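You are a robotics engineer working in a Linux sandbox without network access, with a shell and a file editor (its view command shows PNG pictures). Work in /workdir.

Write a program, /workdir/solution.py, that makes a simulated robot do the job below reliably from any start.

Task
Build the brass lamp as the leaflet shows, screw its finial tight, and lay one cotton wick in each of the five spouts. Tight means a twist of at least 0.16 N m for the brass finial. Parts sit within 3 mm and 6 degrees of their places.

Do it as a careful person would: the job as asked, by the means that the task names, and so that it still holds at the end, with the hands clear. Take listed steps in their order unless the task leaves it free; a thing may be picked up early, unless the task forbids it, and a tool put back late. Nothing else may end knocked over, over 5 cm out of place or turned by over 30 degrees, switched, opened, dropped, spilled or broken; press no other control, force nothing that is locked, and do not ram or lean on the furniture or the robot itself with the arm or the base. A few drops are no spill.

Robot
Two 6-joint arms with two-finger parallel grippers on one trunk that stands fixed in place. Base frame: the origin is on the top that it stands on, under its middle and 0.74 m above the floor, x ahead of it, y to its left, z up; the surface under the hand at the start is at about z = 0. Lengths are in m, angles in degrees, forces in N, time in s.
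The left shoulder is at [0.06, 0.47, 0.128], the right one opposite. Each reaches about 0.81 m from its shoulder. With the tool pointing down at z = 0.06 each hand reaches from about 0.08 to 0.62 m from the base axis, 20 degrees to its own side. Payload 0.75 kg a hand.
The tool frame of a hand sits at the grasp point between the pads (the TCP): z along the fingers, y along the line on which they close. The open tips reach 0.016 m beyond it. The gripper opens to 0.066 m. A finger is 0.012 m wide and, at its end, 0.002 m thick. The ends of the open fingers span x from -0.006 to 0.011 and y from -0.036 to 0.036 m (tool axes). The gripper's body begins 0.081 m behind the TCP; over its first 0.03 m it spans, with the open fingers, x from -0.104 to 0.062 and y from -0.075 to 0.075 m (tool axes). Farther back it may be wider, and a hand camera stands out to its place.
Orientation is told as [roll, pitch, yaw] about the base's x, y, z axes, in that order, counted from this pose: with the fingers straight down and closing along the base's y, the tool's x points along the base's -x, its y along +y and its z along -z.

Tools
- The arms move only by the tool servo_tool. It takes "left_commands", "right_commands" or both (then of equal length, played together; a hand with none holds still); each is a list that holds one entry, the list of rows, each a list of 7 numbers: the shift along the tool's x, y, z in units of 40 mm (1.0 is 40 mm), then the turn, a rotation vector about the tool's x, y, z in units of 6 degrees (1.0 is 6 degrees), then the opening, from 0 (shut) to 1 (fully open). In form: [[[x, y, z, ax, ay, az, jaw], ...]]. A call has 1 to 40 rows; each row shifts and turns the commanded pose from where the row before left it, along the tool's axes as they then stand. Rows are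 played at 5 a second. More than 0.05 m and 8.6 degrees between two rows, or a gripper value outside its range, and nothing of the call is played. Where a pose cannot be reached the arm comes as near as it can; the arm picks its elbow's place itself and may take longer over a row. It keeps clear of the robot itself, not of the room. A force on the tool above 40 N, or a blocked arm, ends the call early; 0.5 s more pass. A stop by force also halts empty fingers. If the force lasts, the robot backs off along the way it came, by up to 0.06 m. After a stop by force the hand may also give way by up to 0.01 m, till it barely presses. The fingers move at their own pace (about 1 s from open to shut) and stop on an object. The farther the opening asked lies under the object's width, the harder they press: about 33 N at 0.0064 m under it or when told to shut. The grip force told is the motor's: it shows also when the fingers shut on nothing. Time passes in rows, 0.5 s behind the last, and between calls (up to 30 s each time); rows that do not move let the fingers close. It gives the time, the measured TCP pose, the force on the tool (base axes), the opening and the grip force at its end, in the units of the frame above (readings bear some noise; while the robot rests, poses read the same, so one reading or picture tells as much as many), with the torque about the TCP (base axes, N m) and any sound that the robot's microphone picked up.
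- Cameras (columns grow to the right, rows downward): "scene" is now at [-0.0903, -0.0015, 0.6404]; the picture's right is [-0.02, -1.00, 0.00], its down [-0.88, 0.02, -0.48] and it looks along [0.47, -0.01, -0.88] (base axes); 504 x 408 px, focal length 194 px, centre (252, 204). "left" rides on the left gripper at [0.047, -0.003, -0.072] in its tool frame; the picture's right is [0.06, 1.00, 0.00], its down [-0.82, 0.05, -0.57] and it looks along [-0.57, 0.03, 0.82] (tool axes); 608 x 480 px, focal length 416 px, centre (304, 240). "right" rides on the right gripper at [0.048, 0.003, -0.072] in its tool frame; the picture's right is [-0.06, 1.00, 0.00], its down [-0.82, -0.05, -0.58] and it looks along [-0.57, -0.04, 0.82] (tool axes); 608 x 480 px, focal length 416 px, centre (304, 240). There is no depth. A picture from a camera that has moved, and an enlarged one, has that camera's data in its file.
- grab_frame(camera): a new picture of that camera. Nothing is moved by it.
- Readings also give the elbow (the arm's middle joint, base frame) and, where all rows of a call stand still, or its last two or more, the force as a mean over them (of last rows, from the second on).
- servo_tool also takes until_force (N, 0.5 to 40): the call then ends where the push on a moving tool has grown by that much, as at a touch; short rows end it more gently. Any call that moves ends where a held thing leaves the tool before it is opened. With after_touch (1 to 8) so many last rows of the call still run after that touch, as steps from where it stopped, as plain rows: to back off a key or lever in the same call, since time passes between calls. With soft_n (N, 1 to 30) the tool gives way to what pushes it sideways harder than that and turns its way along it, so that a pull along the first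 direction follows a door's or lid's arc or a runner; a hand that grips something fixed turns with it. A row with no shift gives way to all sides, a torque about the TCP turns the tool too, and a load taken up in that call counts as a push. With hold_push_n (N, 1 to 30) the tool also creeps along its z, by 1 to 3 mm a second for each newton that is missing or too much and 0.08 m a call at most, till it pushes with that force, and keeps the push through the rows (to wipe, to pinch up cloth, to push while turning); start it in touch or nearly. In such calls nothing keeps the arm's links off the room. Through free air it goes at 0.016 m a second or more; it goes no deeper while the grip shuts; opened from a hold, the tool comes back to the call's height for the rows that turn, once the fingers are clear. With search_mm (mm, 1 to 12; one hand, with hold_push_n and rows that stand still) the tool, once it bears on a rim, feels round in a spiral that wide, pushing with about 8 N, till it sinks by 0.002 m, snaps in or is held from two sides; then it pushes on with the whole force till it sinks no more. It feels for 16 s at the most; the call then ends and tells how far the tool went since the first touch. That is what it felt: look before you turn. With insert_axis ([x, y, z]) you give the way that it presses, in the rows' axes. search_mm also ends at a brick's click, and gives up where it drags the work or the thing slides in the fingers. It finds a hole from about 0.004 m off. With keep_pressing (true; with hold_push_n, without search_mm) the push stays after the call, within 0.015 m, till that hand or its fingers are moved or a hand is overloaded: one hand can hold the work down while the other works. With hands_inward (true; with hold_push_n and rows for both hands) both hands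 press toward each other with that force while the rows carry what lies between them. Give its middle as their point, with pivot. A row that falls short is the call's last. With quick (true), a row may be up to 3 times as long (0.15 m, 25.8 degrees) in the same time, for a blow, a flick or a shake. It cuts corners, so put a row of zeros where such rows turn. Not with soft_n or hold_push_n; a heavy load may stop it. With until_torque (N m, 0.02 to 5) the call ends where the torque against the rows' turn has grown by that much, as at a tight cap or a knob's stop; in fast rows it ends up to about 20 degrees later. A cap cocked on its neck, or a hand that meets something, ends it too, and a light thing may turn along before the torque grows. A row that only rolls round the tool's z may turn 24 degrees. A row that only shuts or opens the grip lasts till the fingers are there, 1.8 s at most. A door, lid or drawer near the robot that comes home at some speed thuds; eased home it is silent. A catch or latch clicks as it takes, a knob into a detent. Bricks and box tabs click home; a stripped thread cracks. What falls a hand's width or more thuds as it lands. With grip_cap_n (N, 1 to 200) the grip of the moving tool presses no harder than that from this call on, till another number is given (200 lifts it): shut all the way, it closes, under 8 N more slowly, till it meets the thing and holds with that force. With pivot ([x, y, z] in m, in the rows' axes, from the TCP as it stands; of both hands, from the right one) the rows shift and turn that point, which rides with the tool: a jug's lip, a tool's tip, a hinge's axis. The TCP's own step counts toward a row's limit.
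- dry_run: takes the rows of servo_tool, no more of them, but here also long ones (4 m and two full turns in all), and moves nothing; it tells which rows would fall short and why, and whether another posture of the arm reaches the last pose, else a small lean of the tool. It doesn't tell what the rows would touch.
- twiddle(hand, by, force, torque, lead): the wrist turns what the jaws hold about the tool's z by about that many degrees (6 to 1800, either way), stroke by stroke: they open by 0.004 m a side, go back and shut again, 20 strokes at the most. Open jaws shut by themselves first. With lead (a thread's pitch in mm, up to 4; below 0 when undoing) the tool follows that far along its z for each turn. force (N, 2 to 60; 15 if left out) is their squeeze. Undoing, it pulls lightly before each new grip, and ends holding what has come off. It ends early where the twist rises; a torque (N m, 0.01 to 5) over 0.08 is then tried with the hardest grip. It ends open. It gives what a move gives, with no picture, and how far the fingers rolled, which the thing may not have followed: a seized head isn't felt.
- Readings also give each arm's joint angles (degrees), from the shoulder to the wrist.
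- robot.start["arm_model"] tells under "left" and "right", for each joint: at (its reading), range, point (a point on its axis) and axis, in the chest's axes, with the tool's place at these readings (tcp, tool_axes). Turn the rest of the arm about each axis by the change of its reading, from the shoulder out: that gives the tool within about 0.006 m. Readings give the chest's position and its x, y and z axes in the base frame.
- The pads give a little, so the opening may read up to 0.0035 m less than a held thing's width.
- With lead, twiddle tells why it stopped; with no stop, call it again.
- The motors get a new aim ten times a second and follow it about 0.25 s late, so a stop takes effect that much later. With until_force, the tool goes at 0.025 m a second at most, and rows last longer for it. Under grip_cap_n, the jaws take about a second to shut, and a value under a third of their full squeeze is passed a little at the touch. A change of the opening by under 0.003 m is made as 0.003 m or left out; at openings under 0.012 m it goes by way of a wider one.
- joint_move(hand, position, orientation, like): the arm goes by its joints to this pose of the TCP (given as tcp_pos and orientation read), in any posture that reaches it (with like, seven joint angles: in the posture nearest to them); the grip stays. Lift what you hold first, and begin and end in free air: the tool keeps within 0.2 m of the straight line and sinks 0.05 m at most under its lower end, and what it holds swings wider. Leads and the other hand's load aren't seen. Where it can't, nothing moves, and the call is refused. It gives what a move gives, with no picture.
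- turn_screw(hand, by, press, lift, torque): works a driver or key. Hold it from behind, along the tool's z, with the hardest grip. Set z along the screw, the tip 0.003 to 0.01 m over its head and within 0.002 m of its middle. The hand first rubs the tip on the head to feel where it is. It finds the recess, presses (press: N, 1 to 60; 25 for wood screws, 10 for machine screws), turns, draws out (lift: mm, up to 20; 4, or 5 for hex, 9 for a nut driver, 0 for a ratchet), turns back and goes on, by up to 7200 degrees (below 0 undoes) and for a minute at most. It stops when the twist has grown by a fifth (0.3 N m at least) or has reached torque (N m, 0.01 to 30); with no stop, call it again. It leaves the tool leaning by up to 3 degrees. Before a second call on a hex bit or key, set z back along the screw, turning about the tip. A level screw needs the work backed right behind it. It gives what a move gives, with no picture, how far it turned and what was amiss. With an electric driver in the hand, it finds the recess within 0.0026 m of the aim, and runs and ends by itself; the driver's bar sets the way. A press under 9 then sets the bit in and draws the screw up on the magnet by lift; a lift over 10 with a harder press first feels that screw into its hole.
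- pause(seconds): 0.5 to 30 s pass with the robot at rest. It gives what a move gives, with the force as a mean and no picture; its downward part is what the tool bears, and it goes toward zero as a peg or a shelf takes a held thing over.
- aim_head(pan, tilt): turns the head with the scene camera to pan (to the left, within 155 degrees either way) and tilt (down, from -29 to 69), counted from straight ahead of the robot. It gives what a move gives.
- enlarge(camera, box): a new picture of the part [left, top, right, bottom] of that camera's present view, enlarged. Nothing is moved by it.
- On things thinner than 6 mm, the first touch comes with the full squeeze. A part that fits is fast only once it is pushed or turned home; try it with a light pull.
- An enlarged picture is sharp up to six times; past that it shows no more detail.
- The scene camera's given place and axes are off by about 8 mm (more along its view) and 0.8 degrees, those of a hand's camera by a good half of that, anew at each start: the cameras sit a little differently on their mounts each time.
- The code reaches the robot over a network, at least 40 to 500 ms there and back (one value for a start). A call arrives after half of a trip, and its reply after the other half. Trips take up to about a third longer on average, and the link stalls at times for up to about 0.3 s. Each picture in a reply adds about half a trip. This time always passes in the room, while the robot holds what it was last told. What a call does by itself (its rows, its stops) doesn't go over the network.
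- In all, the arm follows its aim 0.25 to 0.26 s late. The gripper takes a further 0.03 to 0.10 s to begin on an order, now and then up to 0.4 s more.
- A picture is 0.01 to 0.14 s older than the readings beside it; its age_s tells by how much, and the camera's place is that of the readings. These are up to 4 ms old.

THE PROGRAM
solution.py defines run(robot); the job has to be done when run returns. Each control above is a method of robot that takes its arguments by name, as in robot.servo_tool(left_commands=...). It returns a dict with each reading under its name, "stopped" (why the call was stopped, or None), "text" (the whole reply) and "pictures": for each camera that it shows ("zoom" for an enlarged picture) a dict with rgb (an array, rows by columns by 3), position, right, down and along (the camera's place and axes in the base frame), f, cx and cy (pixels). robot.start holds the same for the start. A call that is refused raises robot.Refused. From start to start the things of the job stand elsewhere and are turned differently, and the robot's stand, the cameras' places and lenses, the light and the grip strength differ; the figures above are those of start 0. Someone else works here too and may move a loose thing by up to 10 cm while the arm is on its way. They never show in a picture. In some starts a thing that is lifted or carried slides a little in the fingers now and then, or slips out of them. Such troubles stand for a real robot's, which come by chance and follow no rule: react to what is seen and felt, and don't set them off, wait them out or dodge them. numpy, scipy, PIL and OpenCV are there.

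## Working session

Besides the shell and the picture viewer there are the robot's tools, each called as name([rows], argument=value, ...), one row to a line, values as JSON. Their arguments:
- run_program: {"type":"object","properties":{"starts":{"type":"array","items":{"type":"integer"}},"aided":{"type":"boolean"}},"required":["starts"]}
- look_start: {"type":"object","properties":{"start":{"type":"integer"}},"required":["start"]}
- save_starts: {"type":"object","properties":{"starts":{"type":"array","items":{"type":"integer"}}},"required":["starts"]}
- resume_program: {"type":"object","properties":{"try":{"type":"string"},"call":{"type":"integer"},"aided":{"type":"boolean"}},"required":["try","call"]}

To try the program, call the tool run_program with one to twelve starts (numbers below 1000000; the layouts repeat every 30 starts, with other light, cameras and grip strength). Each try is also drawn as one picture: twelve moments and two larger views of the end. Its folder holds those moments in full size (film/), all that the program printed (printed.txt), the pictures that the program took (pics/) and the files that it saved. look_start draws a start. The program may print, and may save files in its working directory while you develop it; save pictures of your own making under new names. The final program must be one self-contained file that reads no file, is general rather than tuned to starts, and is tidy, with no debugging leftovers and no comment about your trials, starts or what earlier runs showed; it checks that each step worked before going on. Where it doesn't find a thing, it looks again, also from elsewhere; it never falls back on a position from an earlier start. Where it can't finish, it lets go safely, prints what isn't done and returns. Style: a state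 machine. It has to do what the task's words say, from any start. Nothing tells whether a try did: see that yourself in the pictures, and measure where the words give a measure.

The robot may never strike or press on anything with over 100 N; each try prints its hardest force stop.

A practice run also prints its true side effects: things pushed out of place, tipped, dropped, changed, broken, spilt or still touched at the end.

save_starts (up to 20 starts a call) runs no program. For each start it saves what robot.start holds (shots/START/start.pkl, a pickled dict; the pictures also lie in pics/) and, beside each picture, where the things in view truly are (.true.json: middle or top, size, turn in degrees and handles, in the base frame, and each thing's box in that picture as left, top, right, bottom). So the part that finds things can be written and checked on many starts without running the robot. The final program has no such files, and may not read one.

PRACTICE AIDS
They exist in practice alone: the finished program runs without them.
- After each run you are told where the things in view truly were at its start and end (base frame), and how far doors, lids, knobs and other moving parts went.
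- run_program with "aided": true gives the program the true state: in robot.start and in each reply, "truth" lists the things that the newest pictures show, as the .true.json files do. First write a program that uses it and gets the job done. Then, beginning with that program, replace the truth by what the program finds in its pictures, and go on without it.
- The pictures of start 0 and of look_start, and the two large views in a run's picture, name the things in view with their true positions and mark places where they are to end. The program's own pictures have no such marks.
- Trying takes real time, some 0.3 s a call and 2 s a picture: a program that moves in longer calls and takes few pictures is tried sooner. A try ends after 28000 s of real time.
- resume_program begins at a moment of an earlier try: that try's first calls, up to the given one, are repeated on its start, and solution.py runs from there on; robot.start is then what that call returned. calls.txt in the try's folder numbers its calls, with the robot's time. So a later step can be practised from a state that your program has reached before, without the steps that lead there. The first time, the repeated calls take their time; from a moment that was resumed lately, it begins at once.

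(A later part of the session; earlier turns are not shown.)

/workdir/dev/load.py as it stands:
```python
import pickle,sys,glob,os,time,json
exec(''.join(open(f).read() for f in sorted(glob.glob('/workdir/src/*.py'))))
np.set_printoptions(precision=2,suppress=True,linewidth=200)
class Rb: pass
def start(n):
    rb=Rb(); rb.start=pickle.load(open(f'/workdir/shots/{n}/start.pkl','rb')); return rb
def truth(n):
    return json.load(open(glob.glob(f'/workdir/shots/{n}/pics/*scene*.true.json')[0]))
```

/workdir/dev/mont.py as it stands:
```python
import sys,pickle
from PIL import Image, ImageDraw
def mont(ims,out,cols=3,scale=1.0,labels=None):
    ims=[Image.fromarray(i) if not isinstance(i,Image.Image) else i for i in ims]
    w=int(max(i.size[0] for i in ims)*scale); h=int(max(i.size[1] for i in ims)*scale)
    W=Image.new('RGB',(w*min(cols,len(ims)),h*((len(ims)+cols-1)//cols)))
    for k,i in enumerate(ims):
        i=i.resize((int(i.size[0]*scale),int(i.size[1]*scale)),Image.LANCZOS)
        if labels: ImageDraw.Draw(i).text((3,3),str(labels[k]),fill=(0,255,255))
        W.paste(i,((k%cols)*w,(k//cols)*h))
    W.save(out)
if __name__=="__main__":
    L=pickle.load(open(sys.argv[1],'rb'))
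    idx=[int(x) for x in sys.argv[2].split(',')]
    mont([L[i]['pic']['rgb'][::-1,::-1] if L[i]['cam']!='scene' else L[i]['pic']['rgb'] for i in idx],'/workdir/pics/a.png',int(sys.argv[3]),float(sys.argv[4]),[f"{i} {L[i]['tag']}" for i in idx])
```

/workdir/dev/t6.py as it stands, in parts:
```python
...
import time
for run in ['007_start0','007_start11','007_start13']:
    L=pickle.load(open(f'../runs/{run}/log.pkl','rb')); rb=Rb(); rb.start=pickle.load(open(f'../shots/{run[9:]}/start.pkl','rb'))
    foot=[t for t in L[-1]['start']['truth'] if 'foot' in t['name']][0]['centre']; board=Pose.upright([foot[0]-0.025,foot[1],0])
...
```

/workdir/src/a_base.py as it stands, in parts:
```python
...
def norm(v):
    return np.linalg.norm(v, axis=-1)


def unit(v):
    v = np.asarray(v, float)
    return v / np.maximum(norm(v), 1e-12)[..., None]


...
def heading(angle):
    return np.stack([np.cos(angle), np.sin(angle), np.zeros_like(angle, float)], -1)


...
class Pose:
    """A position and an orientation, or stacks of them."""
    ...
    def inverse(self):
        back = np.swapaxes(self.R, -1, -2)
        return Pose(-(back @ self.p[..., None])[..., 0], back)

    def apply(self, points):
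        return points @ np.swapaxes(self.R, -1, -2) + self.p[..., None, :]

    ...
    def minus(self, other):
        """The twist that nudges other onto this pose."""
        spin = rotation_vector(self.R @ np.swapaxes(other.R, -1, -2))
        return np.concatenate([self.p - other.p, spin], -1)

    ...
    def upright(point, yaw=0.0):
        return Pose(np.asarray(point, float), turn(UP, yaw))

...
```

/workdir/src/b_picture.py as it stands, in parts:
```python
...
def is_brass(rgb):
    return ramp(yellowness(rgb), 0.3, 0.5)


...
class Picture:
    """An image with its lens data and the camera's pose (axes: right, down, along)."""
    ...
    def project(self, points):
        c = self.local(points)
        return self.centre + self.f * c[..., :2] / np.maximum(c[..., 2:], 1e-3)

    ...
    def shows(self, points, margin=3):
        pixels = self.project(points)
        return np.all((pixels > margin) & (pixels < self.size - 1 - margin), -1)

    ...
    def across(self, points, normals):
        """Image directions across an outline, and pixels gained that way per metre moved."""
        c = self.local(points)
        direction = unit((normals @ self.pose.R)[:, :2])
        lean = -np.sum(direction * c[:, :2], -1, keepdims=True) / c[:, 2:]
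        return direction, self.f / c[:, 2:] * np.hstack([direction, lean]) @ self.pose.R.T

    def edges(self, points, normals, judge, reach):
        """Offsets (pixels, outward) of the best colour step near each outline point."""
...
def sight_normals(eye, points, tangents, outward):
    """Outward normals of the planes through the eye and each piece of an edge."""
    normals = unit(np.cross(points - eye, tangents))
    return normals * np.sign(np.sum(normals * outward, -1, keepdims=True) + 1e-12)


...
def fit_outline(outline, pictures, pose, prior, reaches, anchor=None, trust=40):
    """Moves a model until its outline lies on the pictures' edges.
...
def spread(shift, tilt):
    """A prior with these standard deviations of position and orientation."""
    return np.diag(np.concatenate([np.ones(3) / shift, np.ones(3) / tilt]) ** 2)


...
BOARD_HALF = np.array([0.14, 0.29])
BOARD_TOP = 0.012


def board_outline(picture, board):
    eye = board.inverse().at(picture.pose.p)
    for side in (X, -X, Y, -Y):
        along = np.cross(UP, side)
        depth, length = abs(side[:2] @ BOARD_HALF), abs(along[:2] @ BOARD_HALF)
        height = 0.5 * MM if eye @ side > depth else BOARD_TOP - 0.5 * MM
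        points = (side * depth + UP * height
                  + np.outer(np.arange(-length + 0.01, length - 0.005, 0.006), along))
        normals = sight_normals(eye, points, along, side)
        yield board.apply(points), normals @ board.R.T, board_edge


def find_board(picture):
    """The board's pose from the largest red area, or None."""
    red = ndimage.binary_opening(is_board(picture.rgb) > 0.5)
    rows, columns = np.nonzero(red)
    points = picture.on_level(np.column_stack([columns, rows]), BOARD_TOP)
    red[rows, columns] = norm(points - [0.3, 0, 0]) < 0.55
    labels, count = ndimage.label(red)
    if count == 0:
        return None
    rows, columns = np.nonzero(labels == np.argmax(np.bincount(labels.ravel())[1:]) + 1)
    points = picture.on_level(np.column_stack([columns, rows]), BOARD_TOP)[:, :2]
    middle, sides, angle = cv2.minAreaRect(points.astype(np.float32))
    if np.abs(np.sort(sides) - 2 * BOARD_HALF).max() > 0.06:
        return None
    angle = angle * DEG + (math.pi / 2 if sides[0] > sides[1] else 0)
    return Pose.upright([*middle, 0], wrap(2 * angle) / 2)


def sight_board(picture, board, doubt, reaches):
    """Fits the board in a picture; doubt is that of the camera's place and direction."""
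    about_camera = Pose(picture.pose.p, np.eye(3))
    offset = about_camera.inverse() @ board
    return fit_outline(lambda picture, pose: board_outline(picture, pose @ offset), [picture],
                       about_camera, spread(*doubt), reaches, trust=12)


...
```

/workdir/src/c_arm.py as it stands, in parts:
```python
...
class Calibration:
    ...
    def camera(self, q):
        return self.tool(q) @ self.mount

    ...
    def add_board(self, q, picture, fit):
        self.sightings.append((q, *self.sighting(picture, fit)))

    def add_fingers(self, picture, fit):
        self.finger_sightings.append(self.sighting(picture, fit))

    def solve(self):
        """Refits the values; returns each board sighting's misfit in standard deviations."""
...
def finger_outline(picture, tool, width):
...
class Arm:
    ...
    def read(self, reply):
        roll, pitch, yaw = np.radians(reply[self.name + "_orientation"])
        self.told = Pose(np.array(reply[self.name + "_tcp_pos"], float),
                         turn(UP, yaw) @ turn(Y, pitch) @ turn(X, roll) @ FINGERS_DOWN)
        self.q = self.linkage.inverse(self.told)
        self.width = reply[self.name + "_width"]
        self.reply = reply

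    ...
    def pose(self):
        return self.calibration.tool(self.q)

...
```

```bash
cd /workdir; cat > src/d_shapes.py <<'E'
# ---------------------------------------------------------------------------- the parts

def crease_edge(inner, outer):
    return is_brass(inner) * is_brass(outer)


def any_edge(inner, outer):
    return 1.0


def box_distance(points, middle, half):
    beyond = np.abs(points - middle) - half
    return norm(np.maximum(beyond, 0)) + np.minimum(beyond.max(-1), 0)


def rod_distance(points, start, end):
    span = end - start
    share = np.clip((points - start) @ span / (span @ span), 0, 1)
    return norm(points - start - share[..., None] * span)


class Shape:
    """A turned part, given by its profile (radius and height in mm) from the bottom up.

    grips are the heights at which the fingers may hold it; holes are the radii of the
    bore in its bottom and top face.
    """
    CELL, BORDER = 0.5 * MM, 30 * MM

    def __init__(self, name, profile, grips=(), holes=(3.6, 3.6)):
        self.name = name
        self.profile, self.grips, self.holes = (np.array(v) * MM for v in (profile, grips, holes))
        self.radius, self.height = self.profile.max(0)
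        self.middle = UP * self.height / 2
        self.reversible = np.allclose(self.profile[::-1] * [1, -1] + [0, self.height], self.profile)
        section = np.vstack([self.profile[0] * [0, 1], self.profile, self.profile[-1] * [0, 1]])
        self.normals = unit(np.diff(section, axis=0)[:, ::-1] * [1, -1])
        size = (np.array([self.height + self.BORDER, self.radius]) + self.BORDER) / self.CELL
        solid = np.zeros(size.astype(int), np.uint8)
        cv2.fillPoly(solid, [np.int32((section + [0, self.BORDER]) / self.CELL * 16)], 1, shift=4)
        self.field = self.CELL * (ndimage.distance_transform_edt(1 - solid)
                                  - ndimage.distance_transform_edt(solid) + solid)
        self.rests = self.resting_tilts(solid)

    def resting_tilts(self, solid):
        """The tilts of the axis at which the part lies still on a level top."""
        rows, columns = np.nonzero(solid)
        balance = np.array([0, np.average(rows, weights=columns) * self.CELL - self.BORDER])
        corners = np.vstack([self.profile, self.profile * [-1, 1]])
        hull = corners[cv2.convexHull(np.float32(corners / MM), returnPoints=False)[:, 0]]
        tilts = set()
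        for a, b in zip(hull, np.roll(hull, -1, 0)):
            along = unit(b - a)
            if -1 * MM < (balance - a) @ along < norm(b - a) + 1 * MM and norm(b - a) > 4 * MM:
                tilt = math.acos(along[0])
                tilts.add(round(min(tilt, math.pi - tilt) if self.reversible else tilt, 2))
        return sorted(tilts)

    def radius_at(self, height):
        return np.interp(height, self.profile[:, 1], self.profile[:, 0])

    def rings(self, count=24):
        around = heading(np.arange(count) * 2 * math.pi / count)
        return self.profile[:, :1, None] * around + self.profile[:, 1:, None] * UP

    def distance(self, points):
        """Signed distance of points, given in the part's own axes, from its surface."""
        cell = np.stack([points[..., 2] + self.BORDER, np.hypot(points[..., 0], points[..., 1])], -1)
        cell /= self.CELL
        inside = np.clip(cell, 0, np.array(self.field.shape) - 1)
        index = np.rint(inside).astype(int)
        return self.field[index[..., 0], index[..., 1]] + self.CELL * norm(cell - inside)

    def against_background(self, eye, points, normals):
        """Which outline points have none of the part just outside them, seen from the eye."""
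        points = points + 0.7 * MM * normals
        reach = max(2 * self.radius, self.height)
        probes = points[:, None] + unit(points - eye)[:, None] * np.linspace(-reach, reach, 41)[:, None]
        return self.distance(probes).min(1) > 0.1 * MM

    def silhouette(self, eye):
        facing = math.atan2(eye[1], eye[0])
        around = heading(facing + np.arange(0.5, 72) * 5 * DEG)
        points, tangents, outward = [], [], []
        for i, (radius, height) in enumerate(self.profile):
            circle = radius * around + height * UP
            faces = self.normals[i:i + 2, :1, None] * around + self.normals[i:i + 2, 1:, None] * UP
            rim = np.prod(np.sum(faces * (eye - circle), -1), 0) < 0
            rim[::2] &= radius > 18 * MM
            points.append(circle[rim])
            tangents.append(np.cross(UP, around[rim]))
            outward.append(faces.sum(0)[rim])
        for a, b, (out, up) in zip(self.profile, self.profile[1:], self.normals[1:]):
            cosine = (out * a[0] - up * (eye[2] - a[1])) / (out * norm(eye[:2]) + 1e-12)
            count = round(norm(b - a) / (2 * MM))
            for side in (-1, 1) if abs(cosine) < 1 and count else ():
                radial = heading(facing + side * math.acos(cosine))
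                plane = np.array([radial, UP])
                points.append((a + np.outer((np.arange(count) + 0.5) / count, b - a)) @ plane)
                tangents.append(np.tile((b - a) @ plane, (count, 1)))
                outward.append(np.tile([out, up] @ plane, (count, 1)))
        points, tangents, outward = map(np.vstack, (points, tangents, outward))
        return points, sight_normals(eye, points, tangents, outward)

    def face_edges(self, eye):
        """The bore and the near rim of the end face that is turned toward the eye."""
        around = heading(math.atan2(eye[1], eye[0]) + np.arange(-11.5, 12) * 15 * DEG)
        for end, (radius, height), hole in zip((0, -1), self.profile[[0, -1]], self.holes):
            if hole and unit(eye - height * UP)[2] * self.normals[end, 1] > 0.15:
                sharp = self.normals[end] @ self.normals[1 if end == 0 else -2] < 0.8
                circles = [(hole, around, hole_edge)] + sharp * [(radius, around[7:17], crease_edge)]
                for size, radial, judge in circles:
                    points = size * radial + height * UP
                    if self.distance(points + 4 * MM * unit(eye - points)).min() > 0:
                        yield points, sight_normals(eye, points, np.cross(UP, radial), radial), judge

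    def outline(self, picture, pose):
        eye = pose.inverse().at(picture.pose.p)
        points, normals = self.silhouette(eye)
        free = self.against_background(eye, points, normals)
        for points, normals, judge in [(points[free], normals[free], brass_edge),
                                       *self.face_edges(eye)]:
            yield pose.apply(points), normals @ pose.R.T, judge

    def lumps(self):
        """Point sets whose convex hulls make up the part."""
        rings = self.rings()
        return [rings[i:i + 2].reshape(-1, 3) for i in range(len(rings) - 1)]

    def paint(self, picture, pose, canvas, zoom=1.0, corner=0.0):
        for lump in self.lumps():
            pixels = (picture.project(pose.apply(lump)) - corner) * zoom
            cv2.fillConvexPoly(canvas, cv2.convexHull(np.int32(pixels * 8)), 1, shift=3)
        return canvas


FOOT = Shape("foot", [(66, 0), (66, 5), (60.5, 6.5), (60, 11), (45, 19), (28, 28), (28, 32)],
             holes=(0, 0))
BELL = Shape("bell piece", [(26, 0), (26, 3), (24.4, 9.6), (21.4, 16), (17.5, 21), (12.6, 25),
                            (14, 28.5), (13.2, 32)], grips=(28.5,))
LARGE_COLLAR = Shape("large collar", [(13, 0), (26.3, 2), (27, 3), (27, 8), (26.3, 9), (13, 11)],
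                     grips=(5.5,))
VASE = Shape("vase piece", [(11, 0), (15.5, 6), (17.3, 13), (14.5, 22), (10.7, 31), (11, 38),
                            (12, 45)], grips=(39,))
SMALL_COLLAR = Shape("small collar", [(11, 0), (19.3, 2), (20, 3), (20, 8), (19.3, 9), (11, 11)],
                     grips=(5.5,))
BEAD = Shape("stem bead", [(10, 0), (14.2, 5), (15, 10), (14.2, 15), (10, 20)], grips=(10,))
FLARED = Shape("flared piece", [(13, 0), (13, 8), (22, 20), (22, 25)], grips=(22,))
SLEEVE = Shape("top sleeve", [(10, 0), (11.5, 2.5), (11.5, 15.5), (10, 18)], grips=(10,))
FINIAL = Shape("finial", [(12, 0), (12, 20), (7, 22), (7, 27), (11, 32), (12, 37), (9, 44),
                          (4.5, 52), (0.8, 62)], grips=(10,), holes=(3, 0))
E
cat > dev/t7.py <<'E'
exec(open('/workdir/dev/load.py').read())
from mont import mont
L=pickle.load(open('../runs/006_start0/log.pkl','rb')); rb=start(0); T=truth(0)['things']
arms={h:Arm(rb,h) for h in('left','right')}
for h in arms: arms[h].calibration.set(pickle.load(open(f'cal2_0_{h}.pkl','rb')))
def pic(i):
    l=L[i]; a=arms[l['cam']]; p=Picture(l['pic']); p.pose=a.calibration.camera(a.linkage.inverse(p.told@a.calibration.told_mount.inverse())); return p
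def draw(p,groups,flip=True,k=2):
    im=cv2.resize((255*(p.rgb/255)**0.7).astype(np.uint8),None,fx=k,fy=k,interpolation=cv2.INTER_CUBIC)
    for pts,n,j in groups:
        for u in p.project(pts): cv2.circle(im,tuple(np.int32((u+0.5)*k*8-4).tolist()),12,(0,255,255) if j is brass_edge else (0,255,0),-1,cv2.LINE_AA,3)
    return np.ascontiguousarray(im[::-1,::-1]) if flip else im
if __name__=='__main__':
  ims=[]
  for i,s,nm in((7,FOOT,'foot'),(13,SLEEVE,'sleeve'),(15,FINIAL,'finial'),(19,BELL,'bell'),(21,VASE,'vase'),(23,FLARED,'flared'),(25,LARGE_COLLAR,'large'),(27,SMALL_COLLAR,'small'),(29,BEAD,'bead')):
    t=[t for t in T if nm in t['name']][0]; p=pic(i); pose=Pose.upright([*t['centre'][:2],0.012])
    if s is FINIAL: ax=heading(-174*DEG-math.pi/2)*-1; pose=Pose.along(np.array(t['centre'])-0.031*ax,ax)
    t0=time.time(); f=fit_outline(s.outline,[p],pose,spread(np.array([.002,.002,.0005]),0.1*DEG if s is not FINIAL else 5*DEG),(30,15,8,4))
    print(nm,np.degrees(s.rests),s.reversible,f.pose.minus(pose)*1000,f.support,f.count,time.time()-t0)
    ims.append(draw(p,s.outline(p,f.pose)))
  mont(ims,'../pics/a.png',3,0.53)
E
cd dev; python t7.py
```

```text
foot [  0.   179.91] False [-1.3   0.33  1.5   0.1  -0.74  0.  ] 0.6357752262398533 116 0.022587060928344727Traceback (most recent call last):
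  File "/workdir/dev/t7.py", line 18, in <module>
    t0=time.time(); f=fit_outline(s.outline,[p],pose,spread(np.array([.002,.002,.0005]),0.1*DEG if s is not FINIAL else 5*DEG),(30,15,8,4))
                      ~~~~~~~~~~~^^^^^^^^^^^^^^^^^^^^^^^^^^^^^^^^^^^^^^^^^^^^^^^^^^^^^^^^^^^^^^^^^^^^^^^^^^^^^^^^^^^^^^^^^^^^^^^^^^^^^^^^^^
  File "<string>", line 277, in fit_outline
  File "<string>", line 714, in outline
  File "<string>", line 704, in face_edges
TypeError: can't multiply sequence by non-int of type 'numpy.bool'
```

View /workdir/pics/a.png

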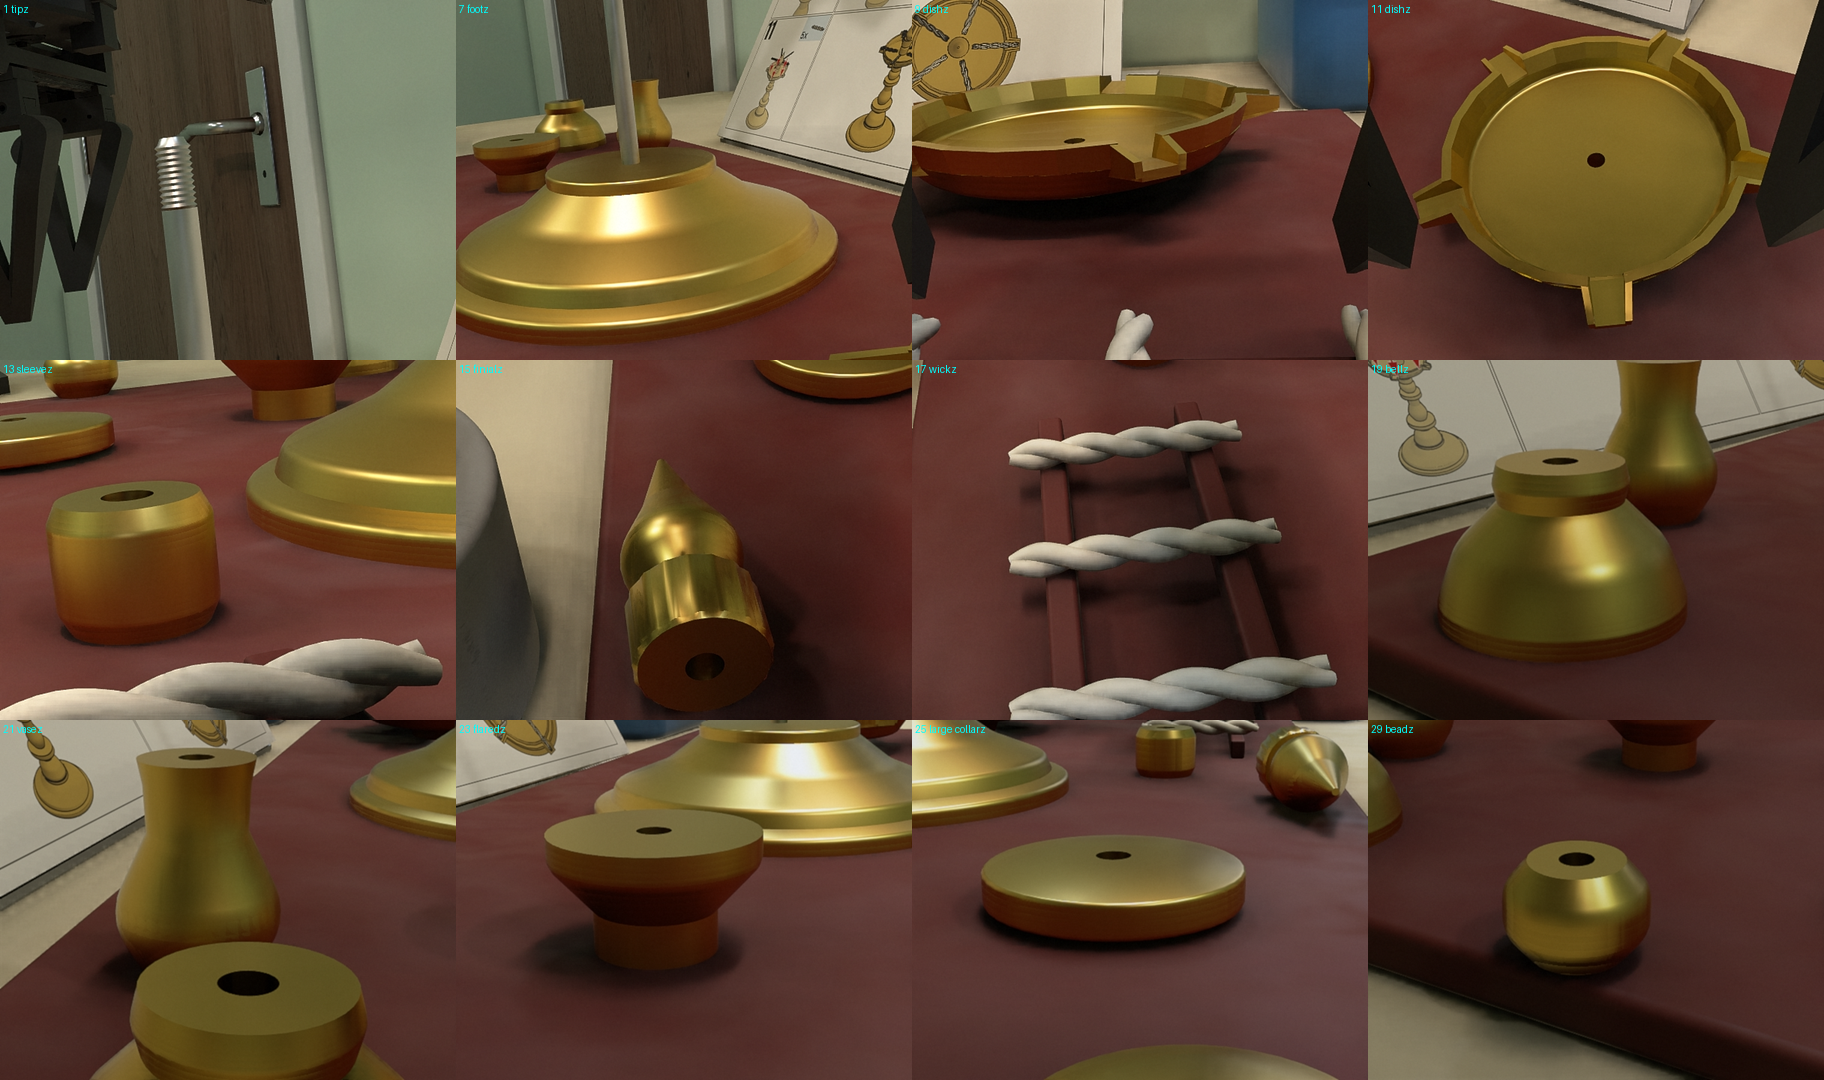

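```bash
cd /workdir; python - <<'E'
s=open('src/d_shapes.py').read()
s=s.replace("""                sharp = self.normals[end] @ self.normals[1 if end == 0 else -2] < 0.8
                circles = [(hole, around, hole_edge)] + sharp * [(radius, around[7:17], crease_edge)]
""","""                circles = [(hole, around, hole_edge)]
                if self.normals[end] @ self.normals[1 if end == 0 else -2] < 0.8:
                    circles.append((radius, around[7:17], crease_edge))
""")
open('src/d_shapes.py','w').write(s)
E
cd dev; python t7.py
```

```text
foot [  0.   179.91] False [-1.3   0.33  1.5   0.1  -0.74  0.  ] 0.6357752262398533 116 0.022211551666259766
sleeve [ 0.   89.95] True [-2.93 -4.63  1.81 -0.04  0.12 -0.  ] 0.1470593831340999 86 0.012140750885009766
finial [ 0.   89.95] False [ -2.99   0.79   0.09 -55.61  -6.01  63.94] 0.15341335605788506 106 0.014498233795166016
bell [  0.   116.88 179.91] False [-0.19  0.16  2.39  1.41  0.13  0.  ] 0.7402020008339089 131 0.01755833625793457
vase [  0.    99.12 179.91] False [ 0.48 -1.1   2.2   0.3  -0.92 -0.  ] 0.59726126854381 126 0.018110036849975586
flared [  0.    65.89 179.91] False [-0.06  0.04  2.26  0.67 -1.4   0.  ] 0.6737952334740556 128 0.017427921295166016
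large [ 0.   89.95] True [-0.04  0.15  2.   -0.34 -1.95 -0.  ] 0.7522652283268586 104 0.01390981674194336
small [ 0.   89.95] True [-0.51  1.49  1.89 -1.51 -1.21 -0.  ] 0.8373844226284034 104 0.012966394424438477
bead [ 0.   49.85 80.79] True [-0.81  0.59  1.47  0.57 -0.04 -0.  ] 0.8568496665985483 94 0.015414953231811523
```

View /workdir/pics/a.png

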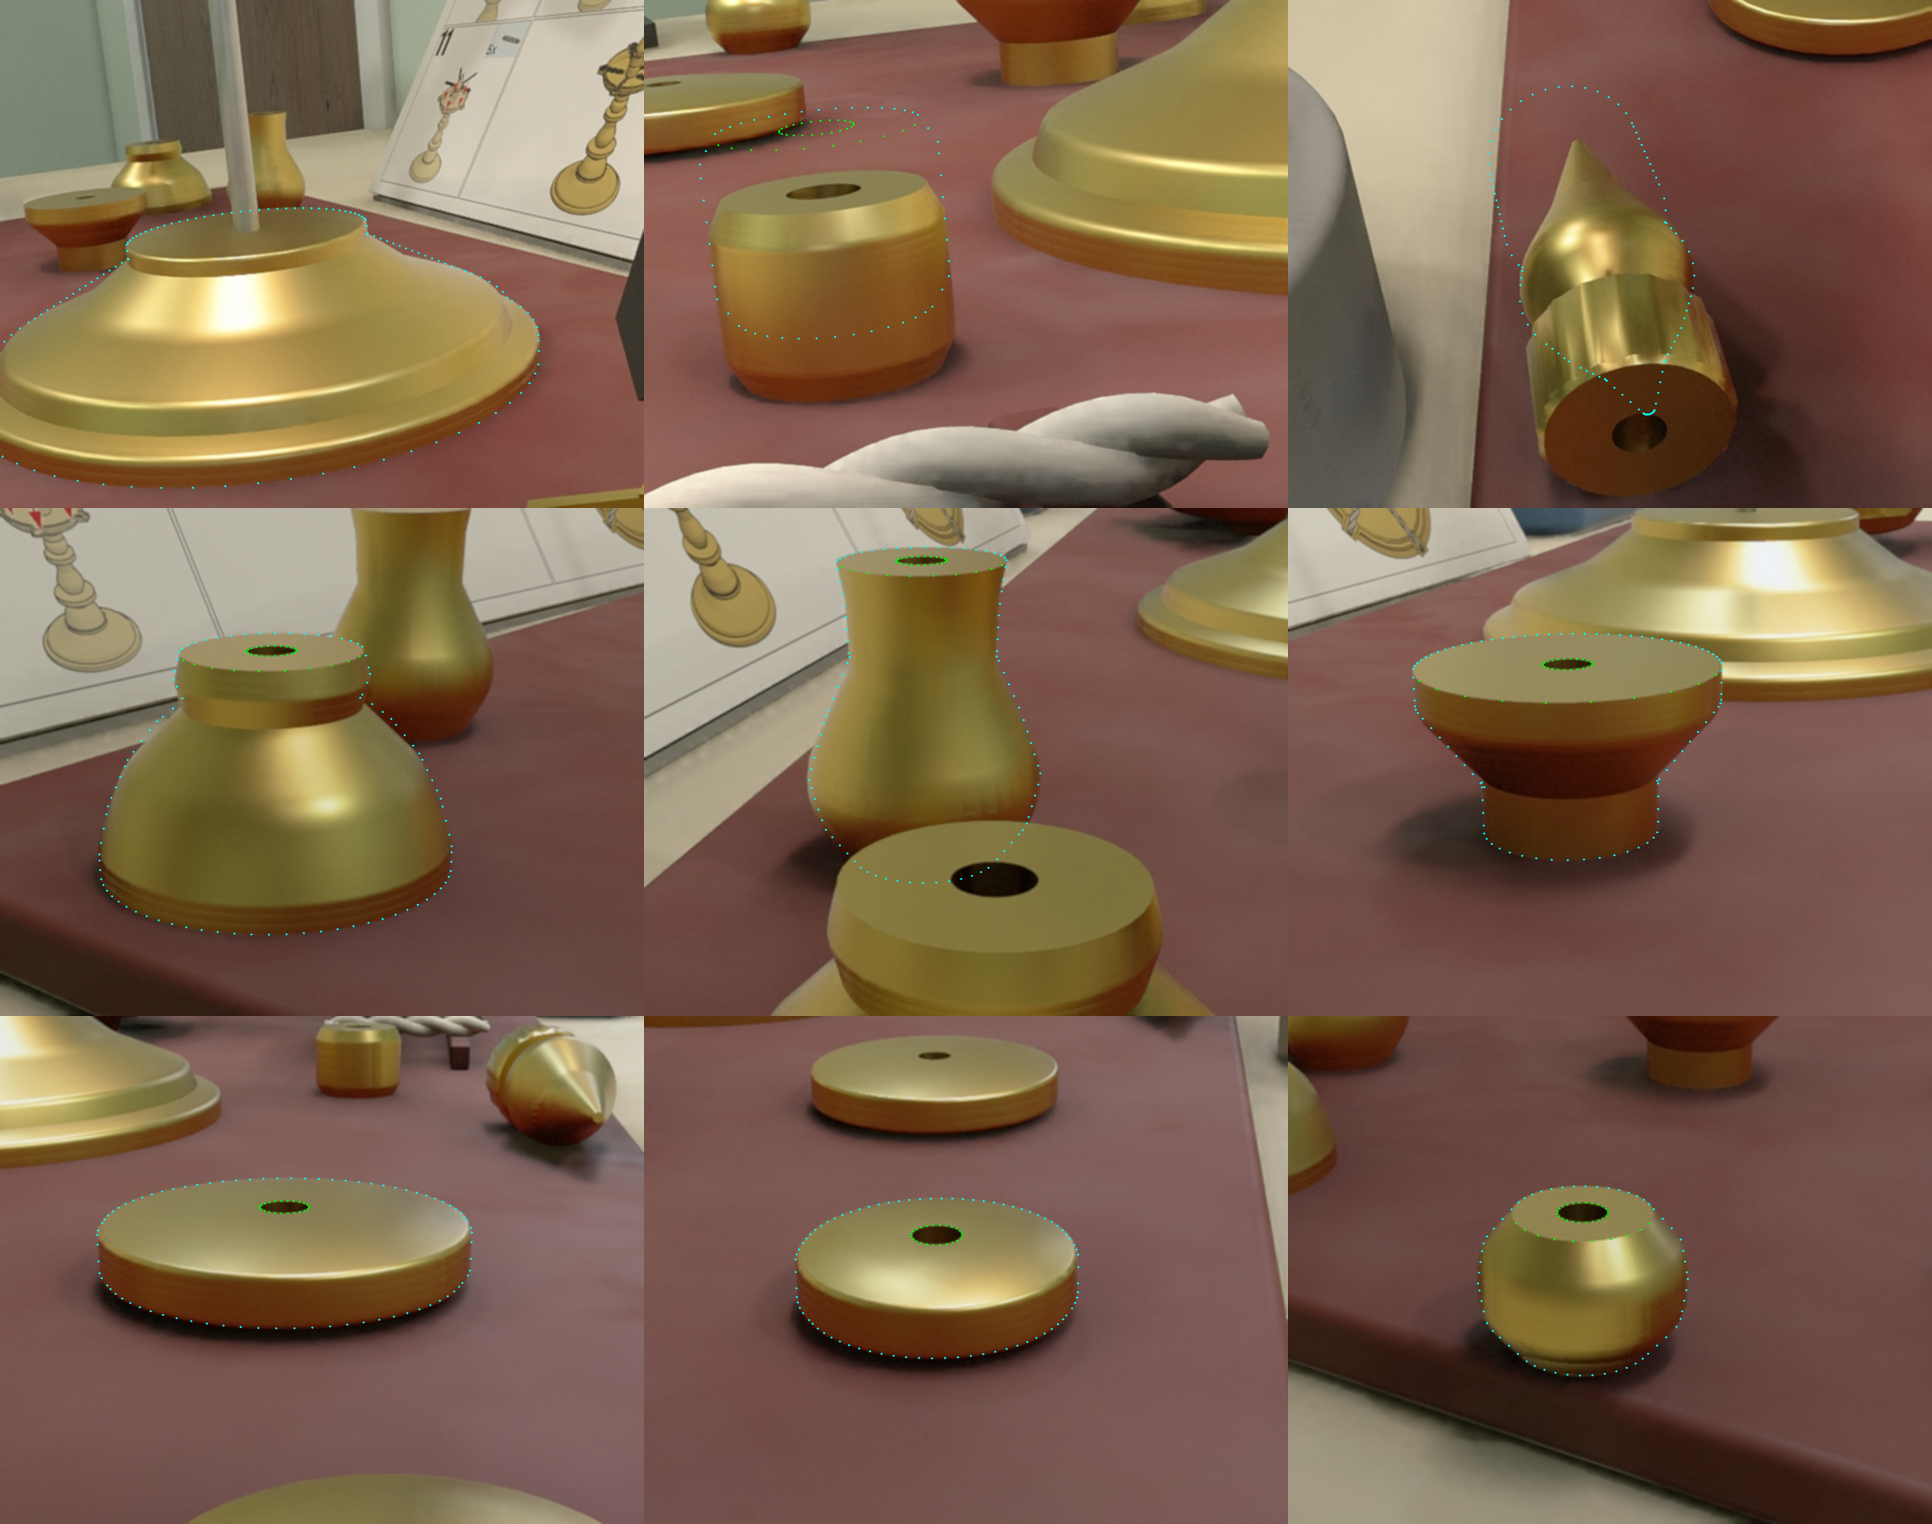

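```bash
cd /workdir/dev; cat > t8.py <<'E'
exec(open('/workdir/dev/load.py').read())
from mont import mont
# rectified cross-sections of board edges
run='007_start0'; L=pickle.load(open(f'../runs/{run}/log.pkl','rb')); rb=start(0)
board=Pose.upright([0.202,-0.022,0])
rows=[]
for h in('left','right'):
    arm=Arm(rb,h); C=arm.calibration; C.set(pickle.load(open(f'cal2_0_{h}.pkl','rb')))
    for l in [l for l in L[:-1] if l['cam']==h and l['tag']=='cal']:
        pic=Picture(l['pic']); q=arm.linkage.inverse(pic.told@C.told_mount.inverse()); pic.pose=C.camera(q)
        for pts,n,j in board_outline(pic,board):
            s=pic.shows(pts)
            if s.sum()<8: continue
            pts,n=pts[s],n[s]; off,st=pic.edges(pts,n,j,4); g=norm(pic.across(pts,n)[1]); ok=st>0.8
            if ok.sum()<8: continue
            k=np.argmax(g*ok)
            rows.append((pts[0,2]>0.005,np.degrees(np.arcsin(n[k,2])),np.median((off/g)[ok])*1000,g[k]/1000,pic,pts[k],n[k]))
for top in(0,1):
    r=sorted([x for x in rows if x[0]==top],key=lambda x:x[1])
    print(top,[(int(x[1]),round(x[2],1)) for x in r])
r=sorted(rows,key=lambda x:-x[3])
ims=[];lab=[]
for top in(0,1):
  for x in [x for x in r if x[0]==top][:6]:
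    u=x[4].project(x[5]); im=cv2.getRectSubPix(x[4].rgb,(70,70),tuple(u.tolist())); im=cv2.resize((255*(im/255)**.7).astype(np.uint8),None,fx=4,fy=4,interpolation=cv2.INTER_CUBIC); cv2.circle(im,(140,140),2,(0,255,255),-1); ims.append(im); lab.append('%d %.0f %.1f px/mm'%(top,x[1],x[3]))
mont(ims,'../pics/a.png',6,1,lab)
E
python t8.py
```

```text
0 [(-38, np.float64(-0.6)), (-37, np.float64(-1.0)), (-34, np.float64(-0.7)), (-25, np.float64(-0.9)), (-23, np.float64(-0.5)), (-12, np.float64(-0.3)), (-7, np.float64(0.1)), (-7, np.float64(-0.8)), (-5, np.float64(0.1)), (-5, np.float64(0.7)), (-3, np.float64(0.1)), (-2, np.float64(-0.2)), (-1, np.float64(-0.1)), (-1, np.float64(0.4)), (-1, np.float64(0.2)), (-1, np.float64(0.3)), (0, np.float64(0.1)), (0, np.float64(0.1)), (0, np.float64(0.6))]
1 [(0, np.float64(-0.0)), (1, np.float64(0.4)), (1, np.float64(-0.0)), (2, np.float64(0.1)), (3, np.float64(0.1)), (4, np.float64(0.3)), (5, np.float64(0.6)), (5, np.float64(-0.1)), (6, np.float64(0.2)), (6, np.float64(0.6)), (7, np.float64(0.1)), (7, np.float64(0.1)), (7, np.float64(0.3)), (7, np.float64(0.3)), (8, np.float64(0.2)), (9, np.float64(-0.1)), (9, np.float64(-0.3)), (9, np.float64(0.0)), (10, np.float64(-0.2)), (11, np.float64(-0.1)), (11, np.float64(-0.4)), (11, np.float64(-0.1)), (12, np.float64(-0.4)), (12, np.float64(-0.1)), (13, np.float64(0.4)), (13, np.float64(-0.1)), (14, np.float64(-0.5)), (14, np.float64(-0.1)), (14, np.float64(-0.2)), (14, np.float64(0.0)), (15, np.float64(-0.1)), (16, np.float64(0.1)), (16, np.float64(-0.3)), (16, np.float64(0.1)), (16, np.float64(-0.2)), (16, np.float64(-0.4)), (17, np.float64(0.2)), (17, np.float64(-0.4)), (18, np.float64(-0.2)), (18, np.float64(-0.3)), (18, np.float64(-0.2)), (19, np.float64(-0.0)), (19, np.float64(-0.3)),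 (19, np.float64(-0.1)), (20, np.float64(0.7)), (20, np.float64(0.0)), (21, np.float64(-0.0)), (22, np.float64(-0.0)), (22, np.float64(-0.1)), (22, np.float64(0.0)), (22, np.float64(-0.2)), (23, np.float64(0.0)), (23, np.float64(0.2)), (23, np.float64(0.1)), (23, np.float64(-0.0)), (23, np.float64(-0.3)), (25, np.float64(-0.2)), (26, np.float64(-0.0)), (26, np.float64(-0.2)), (26, np.float64(-0.0)), (26, np.float64(-0.1)), (26, np.float64(-0.6)), (27, np.float64(-0.2)), (27, np.float64(0.1)), (30, np.float64(-0.3)), (30, np.float64(0.1)), (30, np.float64(-0.1)), (32, np.float64(0.1)), (32, np.float64(-0.1)), (33, np.float64(-0.4)), (33, np.float64(0.1)), (33, np.float64(0.1)), (33, np.float64(-0.1)), (34, np.float64(-0.3)), (35, np.float64(-0.2)), (37, np.float64(-0.1)), (38, np.float64(-0.3)), (38, np.float64(-0.2)), (38, np.float64(0.2)), (38, np.float64(0.0)), (38, np.float64(-0.2)), (39, np.float64(-0.2)), (39, np.float64(0.2)), (40, np.float64(-0.0)), (40, np.float64(-0.3)), (41, np.float64(-0.0)), (42, np.float64(0.3)), (42, np.float64(0.1)), (42, np.float64(-0.2)), (44, np.float64(-0.5)), (44, np.float64(-0.1)), (46, np.float64(-0.0)), (46, np.float64(-0.3)), (46, np.float64(-0.4)), (47, np.float64(1.2)), (47, np.float64(-0.7)), (49, np.float64(0.3)), (49, np.float64(-0.3)), (50, np.float64(-0.2)), (50, np.float64(-0.2)), (54, np.float64(-0.5)), (55, np.float64(0.3)), (57, np.float64(0.1)), (58, np.float64(-0.2)), (58, np.float64(0.4)), (59, np.float64(0.5)), (60, np.float64(-0.3)), (61, np.float64(-0.0)), (62, np.float64(0.5)), (62, np.float64(0.7)), (64, np.float64(-0.1)), (66, np.float64(0.3)), (66, np.float64(0.5)), (67, np.float64(-0.1)), (68, np.float64(-0.1)), (68, np.float64(0.3)), (69, np.float64(0.6)), (70, np.float64(0.2)), (75, np.float64(0.4))]
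```

View /workdir/pics/a.png

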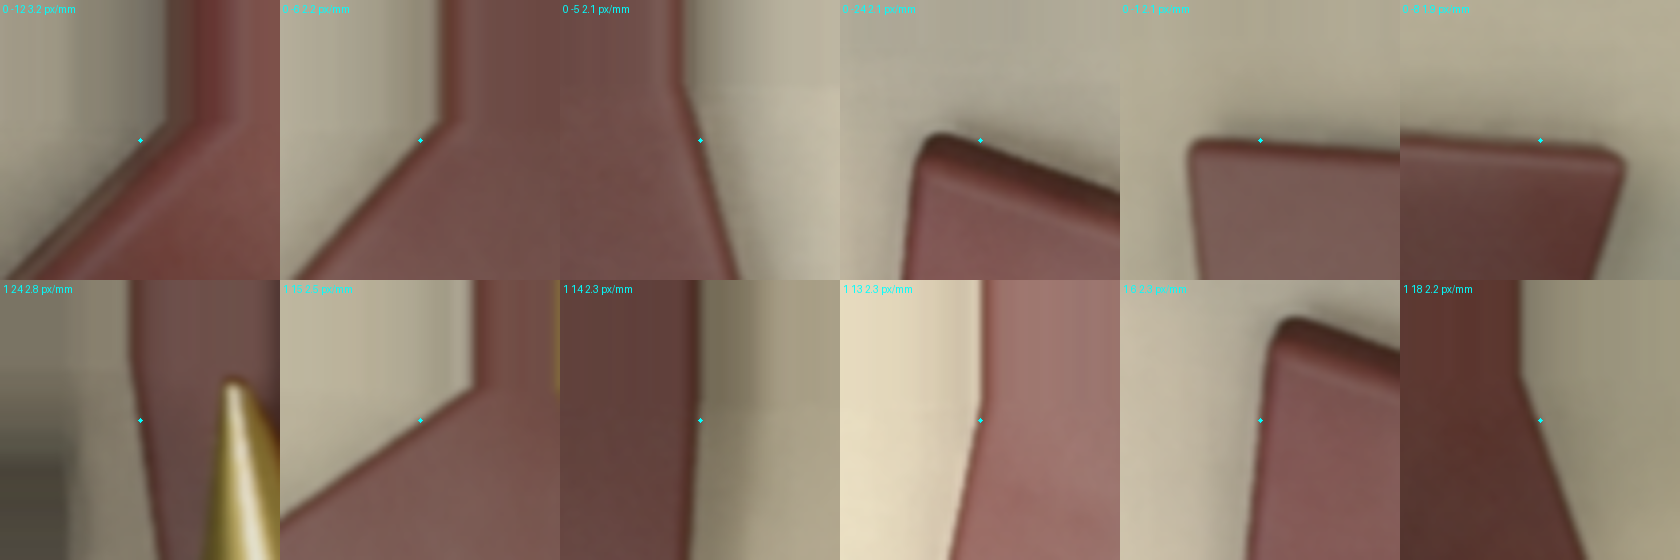

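```bash
cd /workdir; python - <<'E'
s=open('src/b_picture.py').read()
a=s.index("def board_outline"); b=s.index("def find_board")
s=s[:a]+'''def board_outline(picture, board):
    eye = board.inverse().at(picture.pose.p)
    for side in (X, -X, Y, -Y):
        along = np.cross(UP, side)
        depth, length = abs(side[:2] @ BOARD_HALF), abs(along[:2] @ BOARD_HALF)
        height = BOARD_ROUNDING if eye @ side > depth else BOARD_TOP - BOARD_ROUNDING
        points = (side * (depth - BOARD_ROUNDING) + UP * height
                  + np.outer(np.arange(-length + 0.01, length - 0.005, 0.006), along))
        normals = sight_normals(eye, points, along, side)
        yield board.apply(points + BOARD_ROUNDING * normals), normals @ board.R.T, board_edge


'''+s[b:]
s=s.replace("BOARD_TOP = 0.012\n","BOARD_TOP, BOARD_ROUNDING = 0.012, 0.003\n")
open('src/b_picture.py','w').write(s)
E
cd dev; cat > t9.py <<'E'
exec(open('/workdir/dev/t7.py').read().split("if __name__")[0])
def calib(n,h,idx=None):
    LL=pickle.load(open(f'../runs/007_start{n}/log.pkl','rb')); rb=start(n)
    foot=[t for t in truth(n)['things'] if 'foot' in t['name']][0]['centre']; board=Pose.upright([foot[0]-0.025,foot[1],0])
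    arm=Arm(rb,h); C=arm.calibration
    for l in [l for l in LL[:-1] if l['cam']==h and l['tag']=='cal'][idx or slice(None)]:
        pic=Picture(l['pic']); q=arm.linkage.inverse(pic.told@C.told_mount.inverse()); n=len(C.sightings)
        if len(C.finger_sightings)<4:
            pic.pose=C.mount; ab=Pose(pic.pose.p,np.eye(3))
            f=fit_outline(lambda p,pose:finger_outline(p,pose@ab.inverse(),l['state'][h+'_width']),[pic],ab,spread(0.006,0.8*DEG),(40,20,8,4,3) if n==0 else (8,4,3),trust=4)
            C.add_fingers(pic,f); C.solve()
        pic.pose=C.camera(q)
        f=sight_board(pic,board,(0.012,3*DEG) if n<3 else (0.004,1*DEG),(60,25,8,4,3) if n<3 else (15,6,3))
        C.add_board(q,pic,f); m=C.solve()
    print(h,'misfit %.2f'%np.sqrt(np.mean(m**2)),np.degrees(C.values[:6]),C.values[6:9]*1000,np.degrees(C.values[9:12]),C.values[12:15]*1000)
    return arm
for BOARD_ROUNDING in(0.002,0.003,0.004):
  print(BOARD_ROUNDING)
  for h in arms: arms[h]=calib(0,h)
  if BOARD_ROUNDING==0.003:
    for h in arms: pickle.dump(arms[h].calibration.values,open(f'cal2_0_{h}.pkl','wb'))
  for i,s,nm in((7,FOOT,'foot'),(13,SLEEVE,'sleeve'),(19,BELL,'bell'),(21,VASE,'vase'),(23,FLARED,'flared'),(25,LARGE_COLLAR,'large'),(27,SMALL_COLLAR,'small'),(29,BEAD,'bead')):
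    t=[t for t in T if nm in t['name']][0]; p=pic(i); pose=Pose.upright([*t['centre'][:2],0.012])
    f=fit_outline(s.outline,[p],pose,spread(np.array([.002,.002,.002]),0.1*DEG),(80,30,15,8,4))
    print('  ',nm,f.pose.minus(pose)[:3]*1000,'%.2f'%f.support,end=';')
  print()
E
python t9.py
```

```text
0.002
left misfit 2.56 [-0.25 -0.06  0.25  1.77 -1.21  2.51] [-2.57 -1.58  0.82] [ 0.11 -0.16 -0.25] [ 7.35 -2.12 -7.79]
right misfit 2.52 [-0.55  0.02 -0.18  3.46 -0.81  0.54] [-3.48 -2.92 -0.39] [ 0.21 -0.09 -0.55] [ 1.23 -1.71  0.08]
   foot [-1.25  0.46  0.89] 0.63;   sleeve [-2.69 -4.36 -4.9 ] 0.78;   bell [-0.27  0.17  1.31] 0.74;   vase [-0.02  0.29  1.41] 0.61;   flared [-0.09  0.24  1.34] 0.67;   large [0.01 0.61 1.19] 0.76;   small [-0.57  2.22  1.27] 0.81;   bead [-0.87  0.75  0.56] 0.86;
0.003
left misfit 2.53 [-0.25 -0.    0.26  1.77 -1.21  2.51] [-2.44 -1.63  0.11] [ 0.03 -0.14 -0.25] [ 7.35 -2.11 -7.73]
right misfit 2.18 [-0.55 -0.02 -0.16  3.45 -0.79  0.53] [-3.17 -2.74 -0.74] [ 0.21 -0.   -0.55] [ 1.17 -1.7   0.28]
   foot [-1.11  0.7   0.31] 0.64;   sleeve [-2.53 -4.08 -5.24] 0.79;   bell [-0.27  0.08  0.46] 0.74;   vase [-0.03  0.11  0.6 ] 0.61;   flared [-0.07  0.15  0.61] 0.67;   large [0.04 0.55 0.53] 0.76;   small [-0.51  2.2   0.58] 0.80;   bead [-0.79  0.68 -0.22] 0.86;
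0.004
left misfit 2.65 [-0.25  0.04  0.27  1.78 -1.2   2.51] [-2.31 -1.71 -0.58] [-0.04 -0.12 -0.25] [ 7.35 -2.1  -7.67]
right misfit 2.09 [-0.55 -0.04 -0.15  3.44 -0.78  0.52] [-2.83 -2.57 -0.97] [ 0.21  0.1  -0.55] [ 1.08 -1.68  0.52]
   foot [-0.93  1.06 -0.25] 0.64;   sleeve [-2.35 -3.69 -5.52] 0.79;   bell [-0.28 -0.03 -0.39] 0.74;   vase [-0.04 -0.12 -0.21] 0.61;   flared [-0.06  0.05 -0.13] 0.67;   large [ 0.06  0.48 -0.13] 0.76;   small [-0.44  2.14 -0.15] 0.80;   bead [-0.7   0.6  -1.01] 0.86;
```

```bash
cd /workdir; sed -i 's/BOARD_ROUNDING = 0.012, 0.003/BOARD_ROUNDING = 0.012, 0.0035/' src/b_picture.py; cd dev; cat > t10.py <<'E'
exec(open('/workdir/dev/t9.py').read().split("for BOARD_ROUNDING")[0])
for n in(11,13,0):
  for h in arms: arms[h]=calib(n,h); pickle.dump(arms[h].calibration.values,open(f'cal2_{n}_{h}.pkl','wb'))
ims=[]
for i in(9,11):
    p=pic(i); print(p.pose.p,p.f)
    ims.append(cv2.resize((255*(p.rgb/255)**0.7).astype(np.uint8),None,fx=1.6,fy=1.6,interpolation=cv2.INTER_CUBIC)[::-1,::-1].copy())
mont(ims,'../pics/a.png',2,1)
E
python t10.py
```

```text
left misfit 2.22 [-0.58 -0.11  0.25  3.4   1.57 -0.97] [ 6.72 -2.4   0.07] [ 0.22 -0.03 -0.58] [-1.33 -4.13 -3.35]
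right misfit 2.27 [ 0.21 -0.44 -0.2  -1.16  1.31 -2.23] [ 4.14  1.45 -0.6 ] [-0.2   0.49  0.21] [-0.26  0.72  1.61]
left misfit 2.58 [-0.37 -0.16  0.13  2.19 -2.13  0.42] [-6.7  -1.51 -0.47] [ 0.16 -0.   -0.37] [ 4.11  0.84 -5.79]
right misfit 2.65 [ 0.36 -0.34 -0.31 -2.5  -0.97 -0.06] [-5.32  2.59 -0.01] [-0.18  0.4   0.36] [ 2.85 -0.31 -3.9 ]
left misfit 2.57 [-0.25  0.02  0.26  1.78 -1.2   2.51] [-2.37 -1.67 -0.23] [-0.   -0.13 -0.25] [ 7.35 -2.11 -7.7 ]
right misfit 1.92 [-0.55 -0.03 -0.16  3.45 -0.78  0.53] [-3.   -2.64 -0.87] [ 0.21  0.05 -0.55] [ 1.12 -1.69  0.4 ]
[ 0.06 -0.24  0.08] 802.9
[ 0.15 -0.26  0.19] 681.7
```

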